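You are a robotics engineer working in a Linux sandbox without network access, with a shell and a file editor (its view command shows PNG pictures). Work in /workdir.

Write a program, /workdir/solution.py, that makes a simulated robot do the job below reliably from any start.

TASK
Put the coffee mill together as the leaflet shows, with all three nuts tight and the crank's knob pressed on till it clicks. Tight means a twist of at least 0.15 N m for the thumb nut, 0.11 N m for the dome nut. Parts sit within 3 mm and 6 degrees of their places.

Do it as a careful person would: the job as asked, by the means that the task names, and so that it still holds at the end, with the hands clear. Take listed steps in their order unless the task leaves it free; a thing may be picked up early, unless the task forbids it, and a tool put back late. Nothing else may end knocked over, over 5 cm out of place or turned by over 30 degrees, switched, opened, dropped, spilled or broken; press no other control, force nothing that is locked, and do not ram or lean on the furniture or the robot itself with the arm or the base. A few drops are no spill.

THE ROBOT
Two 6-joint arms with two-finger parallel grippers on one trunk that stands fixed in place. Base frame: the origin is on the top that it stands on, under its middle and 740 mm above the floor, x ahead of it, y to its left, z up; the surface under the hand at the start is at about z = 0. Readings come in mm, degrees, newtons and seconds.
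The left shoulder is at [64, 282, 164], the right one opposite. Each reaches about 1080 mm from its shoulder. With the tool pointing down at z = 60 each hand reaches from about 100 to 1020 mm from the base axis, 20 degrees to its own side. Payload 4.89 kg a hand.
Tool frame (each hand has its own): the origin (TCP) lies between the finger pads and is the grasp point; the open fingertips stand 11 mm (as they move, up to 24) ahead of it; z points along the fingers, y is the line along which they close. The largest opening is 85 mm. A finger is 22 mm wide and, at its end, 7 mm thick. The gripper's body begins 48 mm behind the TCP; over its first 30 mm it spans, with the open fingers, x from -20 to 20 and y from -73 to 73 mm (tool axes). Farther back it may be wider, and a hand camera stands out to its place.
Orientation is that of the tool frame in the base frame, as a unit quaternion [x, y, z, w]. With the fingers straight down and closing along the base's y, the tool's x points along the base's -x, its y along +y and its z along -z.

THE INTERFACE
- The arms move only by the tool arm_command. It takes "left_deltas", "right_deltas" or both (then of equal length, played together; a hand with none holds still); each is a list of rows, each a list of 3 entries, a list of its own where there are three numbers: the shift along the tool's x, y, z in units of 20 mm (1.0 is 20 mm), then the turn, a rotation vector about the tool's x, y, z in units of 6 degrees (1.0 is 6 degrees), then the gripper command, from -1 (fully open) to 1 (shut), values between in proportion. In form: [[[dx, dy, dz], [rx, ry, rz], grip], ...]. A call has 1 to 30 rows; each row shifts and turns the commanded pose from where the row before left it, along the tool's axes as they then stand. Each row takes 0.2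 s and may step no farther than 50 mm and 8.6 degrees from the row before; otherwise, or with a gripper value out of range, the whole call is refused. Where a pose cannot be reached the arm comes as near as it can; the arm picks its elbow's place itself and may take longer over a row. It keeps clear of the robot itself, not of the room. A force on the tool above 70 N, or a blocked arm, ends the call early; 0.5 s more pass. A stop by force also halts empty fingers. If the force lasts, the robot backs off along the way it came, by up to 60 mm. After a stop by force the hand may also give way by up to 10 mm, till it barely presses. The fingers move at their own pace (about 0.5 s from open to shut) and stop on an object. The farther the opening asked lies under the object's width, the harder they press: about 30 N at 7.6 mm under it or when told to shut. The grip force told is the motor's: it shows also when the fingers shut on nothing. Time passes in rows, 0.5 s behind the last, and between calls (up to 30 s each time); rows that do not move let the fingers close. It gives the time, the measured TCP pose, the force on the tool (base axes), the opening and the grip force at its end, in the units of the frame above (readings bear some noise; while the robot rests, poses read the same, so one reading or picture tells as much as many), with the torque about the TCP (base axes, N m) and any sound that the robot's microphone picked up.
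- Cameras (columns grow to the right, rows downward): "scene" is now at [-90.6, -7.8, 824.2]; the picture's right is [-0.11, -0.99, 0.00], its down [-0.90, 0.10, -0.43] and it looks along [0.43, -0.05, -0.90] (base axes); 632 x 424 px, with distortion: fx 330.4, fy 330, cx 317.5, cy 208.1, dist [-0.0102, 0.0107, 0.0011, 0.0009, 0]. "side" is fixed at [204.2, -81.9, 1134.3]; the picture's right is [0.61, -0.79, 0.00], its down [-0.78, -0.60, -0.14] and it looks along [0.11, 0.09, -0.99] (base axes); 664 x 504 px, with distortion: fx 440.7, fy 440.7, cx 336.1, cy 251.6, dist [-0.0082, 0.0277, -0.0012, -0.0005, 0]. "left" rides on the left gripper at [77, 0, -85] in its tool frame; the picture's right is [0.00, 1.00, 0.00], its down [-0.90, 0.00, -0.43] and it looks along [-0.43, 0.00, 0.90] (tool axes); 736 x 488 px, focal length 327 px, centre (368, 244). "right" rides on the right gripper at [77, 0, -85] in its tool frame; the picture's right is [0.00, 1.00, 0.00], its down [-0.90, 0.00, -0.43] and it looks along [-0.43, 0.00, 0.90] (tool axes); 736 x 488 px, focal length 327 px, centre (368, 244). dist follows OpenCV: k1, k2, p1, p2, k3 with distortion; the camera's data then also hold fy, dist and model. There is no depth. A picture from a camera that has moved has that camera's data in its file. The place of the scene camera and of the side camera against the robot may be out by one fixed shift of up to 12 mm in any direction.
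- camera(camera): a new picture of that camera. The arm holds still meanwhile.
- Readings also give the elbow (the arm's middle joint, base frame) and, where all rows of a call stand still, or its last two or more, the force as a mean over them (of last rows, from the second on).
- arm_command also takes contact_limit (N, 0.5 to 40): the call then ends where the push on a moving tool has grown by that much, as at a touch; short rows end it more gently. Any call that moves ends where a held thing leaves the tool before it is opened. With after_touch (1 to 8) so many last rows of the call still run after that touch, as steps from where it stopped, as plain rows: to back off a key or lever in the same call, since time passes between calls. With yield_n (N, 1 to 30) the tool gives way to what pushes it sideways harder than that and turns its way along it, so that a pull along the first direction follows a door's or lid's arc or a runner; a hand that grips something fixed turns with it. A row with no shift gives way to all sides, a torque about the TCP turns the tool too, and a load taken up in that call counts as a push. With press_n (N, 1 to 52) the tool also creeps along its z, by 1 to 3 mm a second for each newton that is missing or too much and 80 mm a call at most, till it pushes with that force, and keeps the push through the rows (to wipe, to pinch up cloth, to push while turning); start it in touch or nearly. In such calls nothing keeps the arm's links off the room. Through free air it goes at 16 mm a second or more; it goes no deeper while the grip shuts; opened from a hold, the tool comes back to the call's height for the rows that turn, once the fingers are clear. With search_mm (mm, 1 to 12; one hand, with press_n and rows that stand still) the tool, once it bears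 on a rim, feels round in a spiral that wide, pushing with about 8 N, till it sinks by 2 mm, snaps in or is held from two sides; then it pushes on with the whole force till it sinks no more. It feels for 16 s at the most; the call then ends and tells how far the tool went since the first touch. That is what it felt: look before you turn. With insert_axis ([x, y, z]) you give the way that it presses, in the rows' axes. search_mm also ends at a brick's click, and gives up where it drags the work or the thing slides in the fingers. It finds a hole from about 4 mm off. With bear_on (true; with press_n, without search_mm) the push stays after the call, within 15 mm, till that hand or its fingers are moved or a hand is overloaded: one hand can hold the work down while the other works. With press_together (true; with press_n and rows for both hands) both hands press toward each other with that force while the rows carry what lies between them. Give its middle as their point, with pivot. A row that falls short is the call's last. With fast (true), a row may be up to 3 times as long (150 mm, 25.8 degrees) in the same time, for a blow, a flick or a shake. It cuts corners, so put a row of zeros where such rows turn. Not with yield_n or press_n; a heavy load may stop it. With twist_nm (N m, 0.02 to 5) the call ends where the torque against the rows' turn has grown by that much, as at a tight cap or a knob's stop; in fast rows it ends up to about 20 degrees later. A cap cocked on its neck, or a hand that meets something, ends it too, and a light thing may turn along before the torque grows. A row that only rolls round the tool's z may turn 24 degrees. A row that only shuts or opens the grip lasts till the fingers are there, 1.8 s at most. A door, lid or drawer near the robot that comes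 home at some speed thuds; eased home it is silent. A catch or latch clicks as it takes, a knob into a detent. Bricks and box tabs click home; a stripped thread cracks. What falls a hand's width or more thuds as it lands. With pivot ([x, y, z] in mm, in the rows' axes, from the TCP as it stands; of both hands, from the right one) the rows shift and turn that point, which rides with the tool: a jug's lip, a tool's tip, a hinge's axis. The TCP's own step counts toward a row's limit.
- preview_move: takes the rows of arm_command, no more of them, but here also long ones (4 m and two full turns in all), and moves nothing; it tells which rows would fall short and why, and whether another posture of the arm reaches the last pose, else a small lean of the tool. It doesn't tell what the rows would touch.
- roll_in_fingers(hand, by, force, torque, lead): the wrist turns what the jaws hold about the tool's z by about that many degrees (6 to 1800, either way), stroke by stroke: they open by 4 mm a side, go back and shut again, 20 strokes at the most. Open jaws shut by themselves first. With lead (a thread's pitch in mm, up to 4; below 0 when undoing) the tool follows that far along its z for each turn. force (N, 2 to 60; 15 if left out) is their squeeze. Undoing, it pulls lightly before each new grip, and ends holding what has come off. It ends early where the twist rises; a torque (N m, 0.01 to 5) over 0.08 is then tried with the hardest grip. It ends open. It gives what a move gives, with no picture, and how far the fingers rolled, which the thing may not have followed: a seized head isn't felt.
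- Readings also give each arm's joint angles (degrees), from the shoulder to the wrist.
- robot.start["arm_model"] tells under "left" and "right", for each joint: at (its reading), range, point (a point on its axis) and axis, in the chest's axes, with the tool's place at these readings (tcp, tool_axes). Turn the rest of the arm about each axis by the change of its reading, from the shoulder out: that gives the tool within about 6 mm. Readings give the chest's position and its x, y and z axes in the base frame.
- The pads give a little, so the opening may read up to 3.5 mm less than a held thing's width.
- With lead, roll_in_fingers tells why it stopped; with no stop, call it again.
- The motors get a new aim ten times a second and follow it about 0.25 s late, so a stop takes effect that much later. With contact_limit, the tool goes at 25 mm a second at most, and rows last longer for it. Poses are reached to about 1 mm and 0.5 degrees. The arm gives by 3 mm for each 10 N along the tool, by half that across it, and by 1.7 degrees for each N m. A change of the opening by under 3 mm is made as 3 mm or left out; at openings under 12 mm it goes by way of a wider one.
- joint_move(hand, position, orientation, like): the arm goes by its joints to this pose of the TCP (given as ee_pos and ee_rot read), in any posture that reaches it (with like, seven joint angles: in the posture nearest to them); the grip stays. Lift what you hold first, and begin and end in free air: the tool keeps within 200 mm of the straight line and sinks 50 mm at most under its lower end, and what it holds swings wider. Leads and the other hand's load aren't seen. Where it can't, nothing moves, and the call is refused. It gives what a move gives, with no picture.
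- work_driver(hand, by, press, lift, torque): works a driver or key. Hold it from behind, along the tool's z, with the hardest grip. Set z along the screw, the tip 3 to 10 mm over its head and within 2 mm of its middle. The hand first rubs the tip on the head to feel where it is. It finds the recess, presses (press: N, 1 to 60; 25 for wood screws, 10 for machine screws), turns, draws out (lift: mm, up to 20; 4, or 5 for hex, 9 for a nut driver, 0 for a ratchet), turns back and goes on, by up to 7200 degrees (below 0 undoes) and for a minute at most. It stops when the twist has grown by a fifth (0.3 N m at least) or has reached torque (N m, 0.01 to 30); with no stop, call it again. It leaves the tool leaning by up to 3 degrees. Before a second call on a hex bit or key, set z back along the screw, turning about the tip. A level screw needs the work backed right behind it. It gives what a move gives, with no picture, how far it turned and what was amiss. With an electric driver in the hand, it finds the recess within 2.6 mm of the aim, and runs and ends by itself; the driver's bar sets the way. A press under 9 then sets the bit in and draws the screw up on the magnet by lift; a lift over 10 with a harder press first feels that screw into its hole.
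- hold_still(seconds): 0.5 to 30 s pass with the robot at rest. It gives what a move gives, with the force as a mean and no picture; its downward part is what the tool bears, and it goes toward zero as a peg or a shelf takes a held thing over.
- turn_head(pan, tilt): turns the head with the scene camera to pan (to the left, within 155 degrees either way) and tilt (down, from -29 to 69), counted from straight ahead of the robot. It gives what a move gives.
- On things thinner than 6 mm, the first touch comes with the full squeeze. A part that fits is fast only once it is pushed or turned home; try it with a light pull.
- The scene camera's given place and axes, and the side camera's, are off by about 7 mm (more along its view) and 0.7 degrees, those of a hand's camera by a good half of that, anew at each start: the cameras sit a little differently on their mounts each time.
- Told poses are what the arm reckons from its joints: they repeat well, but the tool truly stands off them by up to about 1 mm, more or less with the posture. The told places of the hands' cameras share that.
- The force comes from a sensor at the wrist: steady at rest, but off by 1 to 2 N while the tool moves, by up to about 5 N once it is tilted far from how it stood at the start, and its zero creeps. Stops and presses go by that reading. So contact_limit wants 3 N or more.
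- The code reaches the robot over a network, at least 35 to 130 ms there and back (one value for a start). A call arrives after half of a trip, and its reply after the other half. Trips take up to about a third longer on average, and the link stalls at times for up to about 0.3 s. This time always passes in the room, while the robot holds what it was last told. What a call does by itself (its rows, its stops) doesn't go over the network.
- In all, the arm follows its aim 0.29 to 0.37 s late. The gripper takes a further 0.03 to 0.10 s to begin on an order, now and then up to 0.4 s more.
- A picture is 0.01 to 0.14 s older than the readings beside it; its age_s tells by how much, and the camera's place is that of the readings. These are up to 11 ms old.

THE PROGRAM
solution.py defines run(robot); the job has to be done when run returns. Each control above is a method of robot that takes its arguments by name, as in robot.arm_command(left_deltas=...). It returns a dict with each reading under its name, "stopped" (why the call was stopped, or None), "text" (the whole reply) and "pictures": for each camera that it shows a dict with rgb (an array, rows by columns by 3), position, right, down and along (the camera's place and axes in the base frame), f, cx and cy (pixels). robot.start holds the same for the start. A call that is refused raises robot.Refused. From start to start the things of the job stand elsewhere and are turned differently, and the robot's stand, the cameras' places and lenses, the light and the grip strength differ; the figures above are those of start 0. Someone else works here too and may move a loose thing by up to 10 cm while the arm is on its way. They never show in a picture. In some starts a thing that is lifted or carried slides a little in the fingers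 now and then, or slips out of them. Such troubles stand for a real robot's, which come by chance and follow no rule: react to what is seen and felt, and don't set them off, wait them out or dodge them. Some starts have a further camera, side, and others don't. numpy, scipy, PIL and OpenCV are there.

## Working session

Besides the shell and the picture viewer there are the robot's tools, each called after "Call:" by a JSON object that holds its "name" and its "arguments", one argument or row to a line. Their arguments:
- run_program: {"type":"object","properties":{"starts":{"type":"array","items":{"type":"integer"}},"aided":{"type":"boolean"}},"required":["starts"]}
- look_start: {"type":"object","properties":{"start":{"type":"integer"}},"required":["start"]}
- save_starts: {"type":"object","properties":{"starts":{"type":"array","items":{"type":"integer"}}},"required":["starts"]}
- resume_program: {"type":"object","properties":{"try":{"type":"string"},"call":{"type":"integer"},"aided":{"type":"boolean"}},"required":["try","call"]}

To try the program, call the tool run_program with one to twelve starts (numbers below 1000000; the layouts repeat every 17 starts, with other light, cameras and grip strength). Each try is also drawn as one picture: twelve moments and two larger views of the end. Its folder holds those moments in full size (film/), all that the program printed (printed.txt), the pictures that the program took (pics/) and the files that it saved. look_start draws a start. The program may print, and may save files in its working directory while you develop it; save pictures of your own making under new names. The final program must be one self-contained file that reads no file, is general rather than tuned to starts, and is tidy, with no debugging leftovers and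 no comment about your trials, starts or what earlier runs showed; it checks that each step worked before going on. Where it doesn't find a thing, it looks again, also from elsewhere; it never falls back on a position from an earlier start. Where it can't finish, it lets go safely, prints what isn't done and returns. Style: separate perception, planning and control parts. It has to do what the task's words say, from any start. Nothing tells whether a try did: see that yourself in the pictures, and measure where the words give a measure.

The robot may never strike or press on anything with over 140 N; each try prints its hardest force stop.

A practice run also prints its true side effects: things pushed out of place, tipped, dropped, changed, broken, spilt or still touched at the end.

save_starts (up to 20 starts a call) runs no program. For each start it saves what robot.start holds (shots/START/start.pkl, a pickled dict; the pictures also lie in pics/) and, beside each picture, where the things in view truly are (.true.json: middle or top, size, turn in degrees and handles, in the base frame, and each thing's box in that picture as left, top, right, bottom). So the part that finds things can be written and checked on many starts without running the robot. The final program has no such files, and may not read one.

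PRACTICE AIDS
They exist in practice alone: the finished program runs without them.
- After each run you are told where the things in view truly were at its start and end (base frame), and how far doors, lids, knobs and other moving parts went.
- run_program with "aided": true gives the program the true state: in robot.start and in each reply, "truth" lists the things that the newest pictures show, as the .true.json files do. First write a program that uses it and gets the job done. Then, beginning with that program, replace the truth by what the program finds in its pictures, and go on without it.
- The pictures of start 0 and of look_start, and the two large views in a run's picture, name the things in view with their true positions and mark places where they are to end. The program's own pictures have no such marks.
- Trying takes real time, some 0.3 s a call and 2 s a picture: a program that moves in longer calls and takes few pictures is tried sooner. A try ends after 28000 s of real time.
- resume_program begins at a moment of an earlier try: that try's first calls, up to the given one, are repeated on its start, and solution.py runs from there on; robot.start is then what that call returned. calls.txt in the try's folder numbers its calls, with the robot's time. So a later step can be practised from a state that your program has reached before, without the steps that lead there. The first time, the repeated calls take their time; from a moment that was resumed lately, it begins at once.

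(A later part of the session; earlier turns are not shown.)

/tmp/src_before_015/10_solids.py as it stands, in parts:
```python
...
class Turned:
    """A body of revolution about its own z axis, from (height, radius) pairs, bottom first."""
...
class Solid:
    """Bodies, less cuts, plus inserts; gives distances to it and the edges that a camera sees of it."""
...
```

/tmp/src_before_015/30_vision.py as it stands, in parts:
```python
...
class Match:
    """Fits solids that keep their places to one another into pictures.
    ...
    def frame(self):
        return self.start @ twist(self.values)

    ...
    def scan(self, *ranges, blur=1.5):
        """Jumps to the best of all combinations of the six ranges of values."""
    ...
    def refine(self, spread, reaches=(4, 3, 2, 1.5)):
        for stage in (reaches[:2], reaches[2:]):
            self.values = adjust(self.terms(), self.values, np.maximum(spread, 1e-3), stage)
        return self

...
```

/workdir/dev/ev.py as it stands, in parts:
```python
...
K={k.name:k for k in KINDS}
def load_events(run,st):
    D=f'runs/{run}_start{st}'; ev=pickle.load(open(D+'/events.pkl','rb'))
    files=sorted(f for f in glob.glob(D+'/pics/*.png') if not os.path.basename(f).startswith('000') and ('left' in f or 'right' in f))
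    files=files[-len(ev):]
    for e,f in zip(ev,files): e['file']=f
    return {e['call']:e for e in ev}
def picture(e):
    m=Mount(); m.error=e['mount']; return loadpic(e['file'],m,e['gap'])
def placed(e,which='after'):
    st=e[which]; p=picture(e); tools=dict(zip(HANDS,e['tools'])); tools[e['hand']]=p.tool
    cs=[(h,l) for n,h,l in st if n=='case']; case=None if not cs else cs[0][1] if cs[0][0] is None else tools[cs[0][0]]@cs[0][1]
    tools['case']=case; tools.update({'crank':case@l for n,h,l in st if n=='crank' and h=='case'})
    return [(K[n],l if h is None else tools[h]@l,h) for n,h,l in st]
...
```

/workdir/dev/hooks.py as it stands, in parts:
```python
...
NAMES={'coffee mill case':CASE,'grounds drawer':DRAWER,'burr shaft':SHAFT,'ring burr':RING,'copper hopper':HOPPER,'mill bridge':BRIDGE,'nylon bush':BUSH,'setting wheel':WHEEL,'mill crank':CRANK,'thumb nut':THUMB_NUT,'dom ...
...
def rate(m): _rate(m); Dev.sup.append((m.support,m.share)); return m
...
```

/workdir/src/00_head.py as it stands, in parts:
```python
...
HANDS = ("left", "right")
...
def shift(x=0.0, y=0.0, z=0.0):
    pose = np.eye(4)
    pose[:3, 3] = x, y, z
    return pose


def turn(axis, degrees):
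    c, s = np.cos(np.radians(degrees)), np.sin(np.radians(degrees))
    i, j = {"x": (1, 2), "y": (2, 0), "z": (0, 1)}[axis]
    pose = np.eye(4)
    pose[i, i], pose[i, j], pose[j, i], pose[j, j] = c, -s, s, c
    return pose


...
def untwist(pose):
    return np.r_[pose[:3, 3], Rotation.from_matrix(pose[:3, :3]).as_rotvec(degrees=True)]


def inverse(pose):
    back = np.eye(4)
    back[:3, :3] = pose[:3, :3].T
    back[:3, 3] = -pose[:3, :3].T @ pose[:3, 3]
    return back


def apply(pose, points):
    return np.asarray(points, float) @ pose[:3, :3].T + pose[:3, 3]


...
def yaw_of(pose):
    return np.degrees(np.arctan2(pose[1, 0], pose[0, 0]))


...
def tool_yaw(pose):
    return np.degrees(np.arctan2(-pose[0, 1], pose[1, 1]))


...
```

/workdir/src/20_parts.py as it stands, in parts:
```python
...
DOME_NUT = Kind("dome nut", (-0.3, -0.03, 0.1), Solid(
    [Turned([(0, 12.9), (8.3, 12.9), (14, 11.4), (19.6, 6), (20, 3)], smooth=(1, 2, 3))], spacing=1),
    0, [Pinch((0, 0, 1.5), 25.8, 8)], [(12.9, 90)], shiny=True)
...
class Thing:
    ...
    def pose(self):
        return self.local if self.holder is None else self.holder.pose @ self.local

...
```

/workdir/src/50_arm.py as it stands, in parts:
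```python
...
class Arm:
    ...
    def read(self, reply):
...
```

View /workdir/v/e.png

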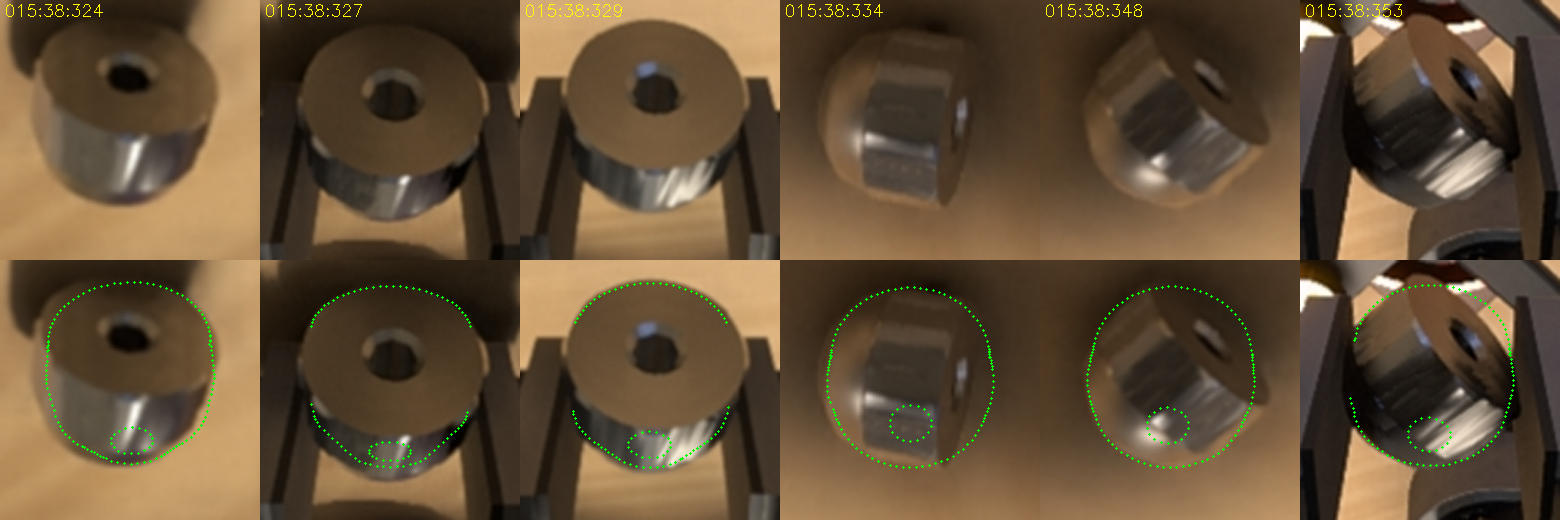

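```bash
cd /workdir && cat > dev/dome_fit.py <<'E'
__name__='m'
exec(open('dev/sv.py').read())
ev=load_events('015','38')
def model(R,H,r0,top=20,cham=4.3):
    a=np.radians([22,45,68]); prof=[(0,R),(H,R),(H,r0)]+[(H+(top-H)*np.sin(x),r0*np.cos(x)) for x in a]+[(top,0)]
    return Solid([Turned(prof,smooth=(2,3,4,5))],[Turned([(0,cham),(1,3.3),(10,3.3)])],spacing=1)
def tpose(t):
    return t
for c in (324,334,348,351,353,290,304,309):
    t=[t for t in ev[c]['truth'] if t['name']=='dome nut'][0]; print(c,t)
S=model(12.7,11,12)
tiles=[]; poses={}
for c in (324,327,334,348,351,353):
    e=ev[c]; p=picture(e); t=[t for t in e['truth'] if t['name']=='dome nut'][0]; best=None
    for yaw in range(0,360,15):
        fr=shift(*t['centre'])@turn('z',yaw); P=fr@turn('y',t['tilt'])@shift(z=-10)
        m=Match([(S,P)],fr,[p]).scan(*[np.arange(-2,2.1,1)]*2,0,0,0,0).refine((1,1,.3,0,1,5)).rate()
        if best is None or m.support>best.support: best=m
    poses[c]=best; print(c,round(best.support,2),round(yaw_of(best.frame)),(best.frame[:3,3]-t['centre']).round(1))
for R,H,r0 in itertools.product((12.4,12.8),(10,11,12,13),(11,12,12.4)):
    M=model(R,H,r0); s=[]
    for c,b in poses.items():
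        s.append(Match([(M,b.pose)],b.frame,b.pictures).refine((1,1,.3,0,1,5)).rate().support)
    print(R,H,r0,np.round(s,2),round(np.mean(s),3))
E
python3 dev/dome_fit.py
```

```text
324 {'name': 'dome nut', 'centre': [423.0, 399.0, 12.0], 'size': [26.0, 26.0, 20.0], 'yaw': 37.0, 'tilt': 87, 'foot_top_z': [-5.0, 30.0]}
334 {'name': 'dome nut', 'centre': [332.0, 151.0, 12.0], 'size': [26.0, 26.0, 20.0], 'yaw': 77.0, 'tilt': 107, 'foot_top_z': [-6.0, 31.0]}
348 {'name': 'dome nut', 'centre': [335.0, 149.0, 12.0], 'size': [26.0, 26.0, 20.0], 'yaw': 75.0, 'tilt': 87, 'foot_top_z': [-5.0, 30.0]}
351 {'name': 'dome nut', 'centre': [335.0, 150.0, 12.0], 'size': [26.0, 26.0, 20.0], 'yaw': 74.0, 'tilt': 88, 'foot_top_z': [-5.0, 30.0]}
353 {'name': 'dome nut', 'centre': [253.0, -81.0, 241.0], 'size': [26.0, 26.0, 20.0], 'yaw': 19.0, 'tilt': 88, 'foot_top_z': [224.0, 259.0]}
290 {'name': 'dome nut', 'centre': [355.0, 74.0, 10.0], 'size': [26.0, 26.0, 20.0], 'yaw': 6.0, 'tilt': 0, 'foot_top_z': [0.0, 20.0]}
304 {'name': 'dome nut', 'centre': [348.0, 66.0, 10.0], 'size': [26.0, 26.0, 20.0], 'yaw': -38.0, 'tilt': 0, 'foot_top_z': [0.0, 20.0]}
309 {'name': 'dome nut', 'centre': [251.0, -80.0, 240.0], 'size': [26.0, 26.0, 20.0], 'yaw': -60.0, 'tilt': 1, 'foot_top_z': [230.0, 251.0]}
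324 0.72 125 [-0.2  1.1  0.2]
327 0.71 129 [-0.1  1.3 -0.3]
334 0.54 162 [ 0.3  1.5 -0. ]
348 0.45 165 [1.1 1.1 0. ]
351 0.6 165 [1.  0.8 0.1]
353 0.6 109 [1.6 0.5 0.2]
12.4 10 11 [0.6  0.63 0.39 0.34 0.49 0.49] 0.488
12.4 10 12 [0.6  0.62 0.46 0.36 0.48 0.5 ] 0.503
12.4 10 12.4 [0.69 0.72 0.5  0.41 0.57 0.57] 0.578
12.4 11 11 [0.67 0.72 0.53 0.43 0.59 0.55] 0.58
12.4 11 12 [0.71 0.68 0.56 0.47 0.61 0.6 ] 0.605
12.4 11 12.4 [0.75 0.74 0.58 0.48 0.61 0.62] 0.629
12.4 12 11 [0.69 0.74 0.43 0.41 0.52 0.47] 0.542
12.4 12 12 [0.73 0.74 0.46 0.43 0.47 0.43] 0.545
12.4 12 12.4 [0.76 0.76 0.53 0.47 0.55 0.48] 0.592
12.4 13 11 [0.74 0.74 0.51 0.4  0.54 0.54] 0.58
12.4 13 12 [0.74 0.76 0.49 0.39 0.55 0.49] 0.57
12.4 13 12.4 [0.74 0.76 0.53 0.46 0.59 0.53] 0.601
12.8 10 11 [0.64 0.71 0.42 0.38 0.49 0.47] 0.518
12.8 10 12 [0.67 0.69 0.43 0.34 0.5  0.5 ] 0.523
12.8 10 12.4 [0.65 0.7  0.43 0.37 0.53 0.53] 0.534
12.8 11 11 [0.7  0.72 0.52 0.45 0.51 0.5 ] 0.565
12.8 11 12 [0.74 0.71 0.53 0.45 0.6  0.6 ] 0.606
12.8 11 12.4 [0.73 0.73 0.55 0.46 0.61 0.59] 0.615
12.8 12 11 [0.7  0.72 0.43 0.39 0.49 0.47] 0.534
12.8 12 12 [0.73 0.72 0.43 0.39 0.48 0.42] 0.528
12.8 12 12.4 [0.73 0.73 0.43 0.4  0.47 0.39] 0.525
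12.8 13 11 [0.73 0.67 0.48 0.37 0.52 0.53] 0.55
12.8 13 12 [0.75 0.69 0.48 0.39 0.54 0.49] 0.557
12.8 13 12.4 [0.72 0.73 0.46 0.36 0.51 0.45] 0.538
```

```bash
cd /workdir && cat > dev/dome_fit2.py <<'E'
__name__='m'
exec(open('dev/sv.py').read())
def mk(prof,smooth): return Solid([Turned(prof,smooth=smooth)],[Turned([(0,4.3),(1,3.3),(10,3.3)])],spacing=1)
M={'old':DOME_NUT.solid,
 'ell':mk([(0,12.6),(11,12.6),(14.4,11.4),(17.4,8.7),(19.3,4.7),(20,0)],(2,3,4)),
 'ell2':mk([(0,12.6),(11,12.6),(11,12.1),(14.4,11.2),(17.4,8.6),(19.3,4.6),(20,0)],(3,4,5)),
 'sph':mk([(0,12.6),(11,12.6),(11,11.6),(14,10.4),(16.5,8.5),(19,4.8),(20,0)],(3,4,5)),
 'fat':mk([(0,12.6),(11,12.6),(15,11.4),(18,8.7),(19.9,4.7),(20.5,0)],(2,3,4)),
 'nocr':mk([(0,12.6),(11,12.6),(14.4,11.4),(17.4,8.7),(19.3,4.7),(20,0)],(1,2,3,4)),
}
table=[];held=[]
for run,st in (('013',1),('015',29),('015',30),('015',38),('013',4),('013',9),('013',12),('015',31)):
    for c,e in load_events(run,st).items():
        T=[t for t in e['truth'] or [] if t['name']=='dome nut']
        if not T or T[0]['tilt']>3 or 'after' not in e: continue
        t=T[0]; tool=e['tools'][HANDS.index(e['hand'])]; d=np.linalg.norm(tool[:3,3]-t['centre'])
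        h=[h for n,h,l in e['after'] if n=='dome nut']
        if not h: continue
        if h[0]==e['hand']: held.append((run,st,c,e,t))
        elif h[0] is None and d<130 and t['centre'][2]<12: table.append((run,st,c,e,t))
print(len(table),len(held))
rng=np.random.default_rng(0); res={k:[] for k in M}
for run,st,c,e,t in table:
    p=picture(e); out=[]; P=shift(*t['centre'][:2])@shift(*rng.uniform(-3,3,2)); others=[(k.solid,Q) for k,Q,h in placed(e) if k is not DOME_NUT]
    for k,S in M.items():
        span=np.arange(-12,12.1); m=Match([(S,P)],P,[p],others).scan(span,span,0,0,0,0).refine((2,2,.1,0,0,0)).rate()
        err=np.linalg.norm(m.pose[:2,3]-t['centre'][:2]); out.append(f'{k} {err:4.1f}/{m.support:.2f}'); res[k].append((err,m.support))
    print(st,c,*out)
for k in M: print(k,np.mean(res[k],0).round(2),np.median(res[k],0).round(2))
res={k:[] for k in M}
for run,st,c,e,t in held:
    p=picture(e); out=[]; P=shift(*t['centre'])@shift(z=-10); L=[l for n,h,l in e['before'] if n=='dome nut'][0]; P[2,3]=(p.tool@L)[2,3]
    fr=shift(*P[:3,3]+[0,0,5])@turn('z',tool_yaw(p.tool))
    for k,S in M.items():
        m=Match([(S,P)],fr,[p]).scan(np.arange(-4,4.1,.5),0,0,0,0,0,blur=1.0).refine((1,.3,0,0,0,0),(3,2,2,1.5)).rate()
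        s=Match([(S,m.pose)],m.frame,[p]).scan(0,0,np.arange(-12,2.1,.5),0,np.arange(-14,14.1,2.),0,blur=1.0).refine((.2,.2,1.5,.3,1.5,0),(3,2,2,1.5)).rate()
        d=untwist(inverse(fr)@m.frame); out.append(f'{k} {d[0]:4.1f}/{m.support:.2f}/{s.support-m.support:.2f}'); res[k].append((d[0],m.support,s.support-m.support))
    if c%3==0: print(st,c,*out)
for k in M: print(k,np.mean(res[k],0).round(2),np.std(res[k],0).round(2),np.max(res[k],0).round(2))
E
python3 dev/dome_fit2.py
```

```text
30 40
1 34 old  0.5/0.72 ell  0.3/0.69 ell2  0.4/0.65 sph  1.3/0.58 fat  0.4/0.69 nocr  0.3/0.80
1 188 old  5.2/0.95 ell  5.6/0.87 ell2  5.6/0.87 sph  5.6/0.87 fat  5.6/0.87 nocr  5.6/0.87
1 191 old  3.1/0.00 ell  3.1/0.00 ell2  3.1/0.00 sph  3.1/0.00 fat  3.1/0.00 nocr  3.1/0.00
1 193 old  0.2/0.59 ell  0.2/0.69 ell2  0.1/0.72 sph  0.8/0.70 fat  0.5/0.68 nocr  0.2/0.74
1 197 old  5.3/0.84 ell  6.1/0.88 ell2  6.0/0.85 sph  6.1/0.83 fat  6.1/0.88 nocr  5.7/0.79
1 200 old  5.2/0.95 ell  5.5/0.70 ell2  5.5/0.62 sph  5.6/0.67 fat  5.5/0.70 nocr  5.5/0.95
1 239 old  2.2/0.56 ell  2.6/0.52 ell2  2.9/0.52 sph  1.4/0.48 fat  2.8/0.53 nocr  2.7/0.60
29 66 old  1.2/0.65 ell  1.1/0.62 ell2  1.1/0.56 sph  2.1/0.57 fat  0.9/0.62 nocr  1.0/0.70
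29 83 old  1.5/0.68 ell  1.3/0.64 ell2  1.4/0.59 sph  2.1/0.60 fat  1.1/0.65 nocr  1.3/0.72
29 127 old  2.8/0.33 ell  2.4/0.37 ell2  2.8/0.46 sph  2.8/0.36 fat  2.7/0.46 nocr  2.3/0.41
29 140 old  4.6/0.44 ell  5.4/0.45 ell2  5.3/0.45 sph  0.7/0.47 fat  5.5/0.50 nocr  4.8/0.50
29 271 old  3.4/0.56 ell  3.1/0.58 ell2  3.3/0.58 sph  3.6/0.57 fat  0.8/0.67 nocr  0.7/0.75
29 274 old  3.2/0.40 ell  3.0/0.42 ell2  3.0/0.43 sph  3.0/0.42 fat  3.0/0.42 nocr  3.0/0.44
29 302 old  1.1/0.59 ell  0.8/0.63 ell2  0.8/0.62 sph  0.7/0.56 fat  0.7/0.64 nocr  0.8/0.65
30 207 old  4.2/0.49 ell  2.8/0.68 ell2  2.8/0.65 sph  3.0/0.61 fat  2.8/0.68 nocr  2.8/0.67
30 210 old  2.4/0.40 ell  3.3/0.50 ell2  2.3/0.45 sph  1.5/0.51 fat  3.3/0.48 nocr  2.2/0.41
30 252 old  0.9/0.55 ell  3.4/0.55 ell2  3.5/0.57 sph  3.0/0.51 fat  3.7/0.55 nocr  3.5/0.53
30 274 old  0.7/0.76 ell  0.8/0.69 ell2  0.7/0.64 sph  1.2/0.54 fat  0.9/0.70 nocr  0.8/0.79
30 291 old  0.8/0.76 ell  0.7/0.70 ell2  0.6/0.65 sph  0.7/0.58 fat  0.7/0.71 nocr  0.7/0.80
30 306 old  1.6/0.79 ell  1.6/0.70 ell2  1.4/0.65 sph  1.8/0.56 fat  1.6/0.73 nocr  1.5/0.84
30 321 old  1.0/0.77 ell  5.0/0.59 ell2  0.8/0.64 sph  0.7/0.57 fat  5.2/0.62 nocr  0.9/0.81
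30 338 old  1.3/0.75 ell  1.3/0.66 ell2  5.1/0.56 sph  1.2/0.54 fat  1.3/0.68 nocr  3.8/0.70
30 353 old  1.0/0.78 ell  2.6/0.59 ell2  2.6/0.56 sph  3.2/0.52 fat  1.5/0.69 nocr  1.0/0.81
38 48 old  2.1/0.46 ell  1.8/0.48 ell2  3.7/0.46 sph  1.0/0.52 fat  4.9/0.43 nocr  1.7/0.48
38 176 old  1.3/0.86 ell  1.6/0.82 ell2  3.3/0.63 sph  1.6/0.75 fat  1.6/0.82 nocr  1.6/0.85
38 180 old  2.3/0.00 ell  2.3/0.00 ell2  2.3/0.00 sph  2.3/0.00 fat  2.3/0.00 nocr  2.3/0.00
38 183 old  3.5/0.00 ell  3.5/0.00 ell2  3.5/0.00 sph  3.5/0.00 fat  3.5/0.00 nocr  3.5/0.00
38 290 old  3.0/0.42 ell  1.7/0.46 ell2  2.1/0.53 sph  1.9/0.57 fat  1.5/0.42 nocr  2.9/0.49
38 304 old  5.2/0.45 ell  4.5/0.52 ell2  5.8/0.49 sph  2.3/0.53 fat  4.3/0.53 nocr  4.3/0.49
4 18 old  0.5/0.59 ell  0.2/0.60 ell2  1.8/0.58 sph  0.2/0.54 fat  0.2/0.59 nocr  0.3/0.71
old [2.38 0.57] [2.15 0.59]
ell [2.58 0.55] [2.5 0.6]
ell2 [2.78 0.53] [2.82 0.57]
sph [2.27 0.52] [1.99 0.55]
fat [2.6  0.56] [2.5  0.63]
nocr [2.36 0.61] [2.23 0.7 ]
1 252 old -0.1/0.50/0.04 ell -0.2/0.57/-0.04 ell2 -0.4/0.49/0.02 sph  1.7/0.37/0.07 fat -0.3/0.55/-0.01 nocr  0.1/0.67/-0.01
1 264 old -0.9/0.61/0.01 ell -1.2/0.65/-0.02 ell2 -1.4/0.57/0.05 sph -1.2/0.34/0.13 fat -1.4/0.63/0.00 nocr -1.0/0.74/-0.00
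29 318 old -0.1/0.60/0.01 ell -0.5/0.57/-0.01 ell2 -0.5/0.52/-0.00 sph -0.6/0.26/0.17 fat -0.2/0.57/-0.00 nocr -0.5/0.70/-0.00
29 324 old  0.7/0.71/0.04 ell  0.4/0.68/-0.03 ell2  0.3/0.58/-0.02 sph  0.2/0.35/0.10 fat  0.4/0.68/0.00 nocr  0.4/0.85/-0.06
29 333 old -0.3/0.75/0.05 ell -0.6/0.70/-0.03 ell2 -0.6/0.59/-0.00 sph -0.7/0.36/0.16 fat -0.6/0.69/-0.00 nocr -0.5/0.88/-0.03
30 255 old -1.2/0.61/0.01 ell -1.5/0.44/-0.03 ell2 -1.4/0.39/0.03 sph -1.5/0.26/0.05 fat -1.7/0.35/0.07 nocr -1.5/0.57/-0.02
30 264 old -0.9/0.39/0.16 ell -1.2/0.48/0.11 ell2 -1.3/0.45/0.08 sph -0.9/0.28/0.04 fat -1.0/0.63/0.02 nocr -0.3/0.49/-0.07
30 279 old -1.8/0.34/0.27 ell -0.2/0.68/0.03 ell2 -0.3/0.60/0.04 sph -1.0/0.36/0.14 fat -0.4/0.67/0.01 nocr -0.1/0.76/0.03
30 294 old -1.2/0.32/0.15 ell  0.4/0.54/-0.01 ell2  0.3/0.49/0.03 sph -0.8/0.31/0.15 fat  0.0/0.53/0.01 nocr  0.5/0.59/0.01
30 309 old -0.3/0.39/0.12 ell -0.5/0.48/0.05 ell2 -0.9/0.43/0.06 sph -2.3/0.37/0.05 fat -0.9/0.53/-0.02 nocr -0.5/0.57/0.02
30 324 old -1.5/0.38/0.08 ell  0.1/0.54/0.03 ell2  0.1/0.52/-0.00 sph -1.0/0.31/0.20 fat -0.4/0.51/0.03 nocr  0.1/0.63/0.02
38 51 old -1.5/0.55/0.04 ell -1.9/0.61/-0.00 ell2 -1.9/0.58/0.00 sph -1.9/0.35/0.15 fat -2.3/0.54/-0.01 nocr -1.9/0.69/-0.00
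38 309 old  0.1/0.56/0.04 ell -0.6/0.58/-0.01 ell2 -0.7/0.53/-0.00 sph -0.9/0.30/0.09 fat -0.6/0.57/-0.01 nocr -0.4/0.68/-0.01
4 21 old  0.2/0.34/0.04 ell  0.1/0.39/-0.05 ell2 -0.3/0.41/-0.01 sph  2.4/0.35/0.01 fat  0.0/0.42/-0.01 nocr  0.1/0.46/0.00
old [-0.25  0.53  0.07] [0.84 0.11 0.06] [1.75 0.75 0.27]
ell [-0.4   0.58  0.01] [0.62 0.08 0.03] [0.56 0.7  0.11]
ell2 [-0.53  0.52  0.02] [0.68 0.07 0.04] [0.53 0.66 0.12]
sph [-0.44  0.35  0.11] [1.1  0.05 0.05] [2.61 0.52 0.24]
fat [-0.54  0.57  0.  ] [0.71 0.08 0.03] [0.54 0.69 0.07]
nocr [-0.25  0.67  0.  ] [0.69 0.1  0.03] [1.36 0.88 0.12]
```

```bash
cd /workdir && cat > dev/slides.py <<'E'
__name__='m'
exec(open('dev/sv.py').read())
for a in sys.argv[1:]:
    run,st=a.split(':'); first={}
    for c,e in load_events(run,st).items():
        if 'after' not in e: continue
        for n,h,l in e['after']:
            if h!=e['hand']: continue
            k=K[n]; tool=picture(e).tool if 0 else e['tools'][HANDS.index(h)]; P=tool@l; mid=apply(P,k.solid.middle)
            T=[t for t in e['truth'] or [] if NAMES.get(t['name']) is k]
            if not T: continue
            t=min(T,key=lambda t:np.linalg.norm(mid-t['centre'])); loc=apply(inverse(tool),t['centre']); tilt=np.degrees(np.arccos(P[2,2]))
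            if tool[2,3]<110 and (n not in first or c-first[n][0]>3) and P[2,3]<3: first[n]=(c,loc)
            d=loc-first.get(n,(c,loc))[1]
            if np.linalg.norm(d)>1.7 or abs(tilt-t['tilt'])>2.5: print(a,c,n,'true move in hand',d.round(1),'true tilt',t['tilt'],'belief tilt %.1f'%tilt,'err',(mid-t['centre']).round(1))
E
python3 dev/slides.py 013:1 013:4 013:9 013:12 015:29 015:30 015:31 015:38 | grep -v "015:38 [34].. dome\|015:30 ... dome"
```

```text
013:1 76 hopper true move in hand [-1.2  0.9  3.1] true tilt 0 belief tilt 0.2 err [-0.  -0.4  0.8]
013:1 78 hopper true move in hand [-0.7  0.7  4. ] true tilt 0 belief tilt nan err [-0.3  0.1  1.4]
013:1 325 knob true move in hand [-0.7  0.5 -5.2] true tilt 3 belief tilt nan err [ 0.7 -0.2 -4.6]
013:1 327 knob true move in hand [ -0.5   0.4 -14.9] true tilt 3 belief tilt nan err [  0.6  -0.  -14.3]
013:9 116 thumb nut true move in hand [-0.3  0.2  1.3] true tilt 10 belief tilt 6.0 err [-0.3  0.3 -0.2]
013:12 124 thumb nut true move in hand [-1.6  1.2  0.8] true tilt 11 belief tilt 5.8 err [ 1.3  0.3 -0.9]
015:29 140 drawer true move in hand [-1.1  1.2  4.3] true tilt 4 belief tilt 3.5 err [-1.  -0.   0.3]
015:29 181 hopper true move in hand [-0.1 -0.2  3.4] true tilt 1 belief tilt 0.5 err [-0.4  0.5  0.6]
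015:29 183 hopper true move in hand [-0.4 -0.7  2.5] true tilt 0 belief tilt nan err [-0.6  0.6 -0.4]
015:29 318 dome nut true move in hand [-0.5  1.7 -0.2] true tilt 0 belief tilt nan err [-0.3  0.9 -0.2]
015:29 335 dome nut true move in hand [ 0.2  1.7 -0.4] true tilt 1 belief tilt nan err [-1.1  0.7 -0.2]
015:30 74 drawer true move in hand [-2.3 -1.  -0.5] true tilt 0 belief tilt nan err [-1.4 -1.1  0.2]
015:30 137 bridge true move in hand [ 1.2 -0.2  1.4] true tilt 0 belief tilt 0.3 err [-0.8 -0.8  0.8]
015:30 178 thumb nut true move in hand [ 1.7 -0.2  0.4] true tilt 0 belief tilt nan err [-0.7 -0.4  0.5]
015:30 240 crank true move in hand [ 0.  -2.  -0.2] true tilt 0 belief tilt nan err [-0.  -1.  -0.4]
015:30 242 crank true move in hand [ 1.  -1.6  0.2] true tilt 0 belief tilt nan err [-1.1 -1.1 -0.2]
015:38 63 drawer true move in hand [1.2 0.9 1.4] true tilt 0 belief tilt nan err [-0.4 -0.4  0.1]
015:38 117 hopper true move in hand [0.3 0.1 2.3] true tilt 1 belief tilt nan err [-0.2  0.1  1.6]/workdir/dev/slides.py:12: RuntimeWarning: invalid value encountered in arccos
  t=min(T,key=lambda t:np.linalg.norm(mid-t['centre'])); loc=apply(inverse(tool),t['centre']); tilt=np.degrees(np.arccos(P[2,2]))
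```

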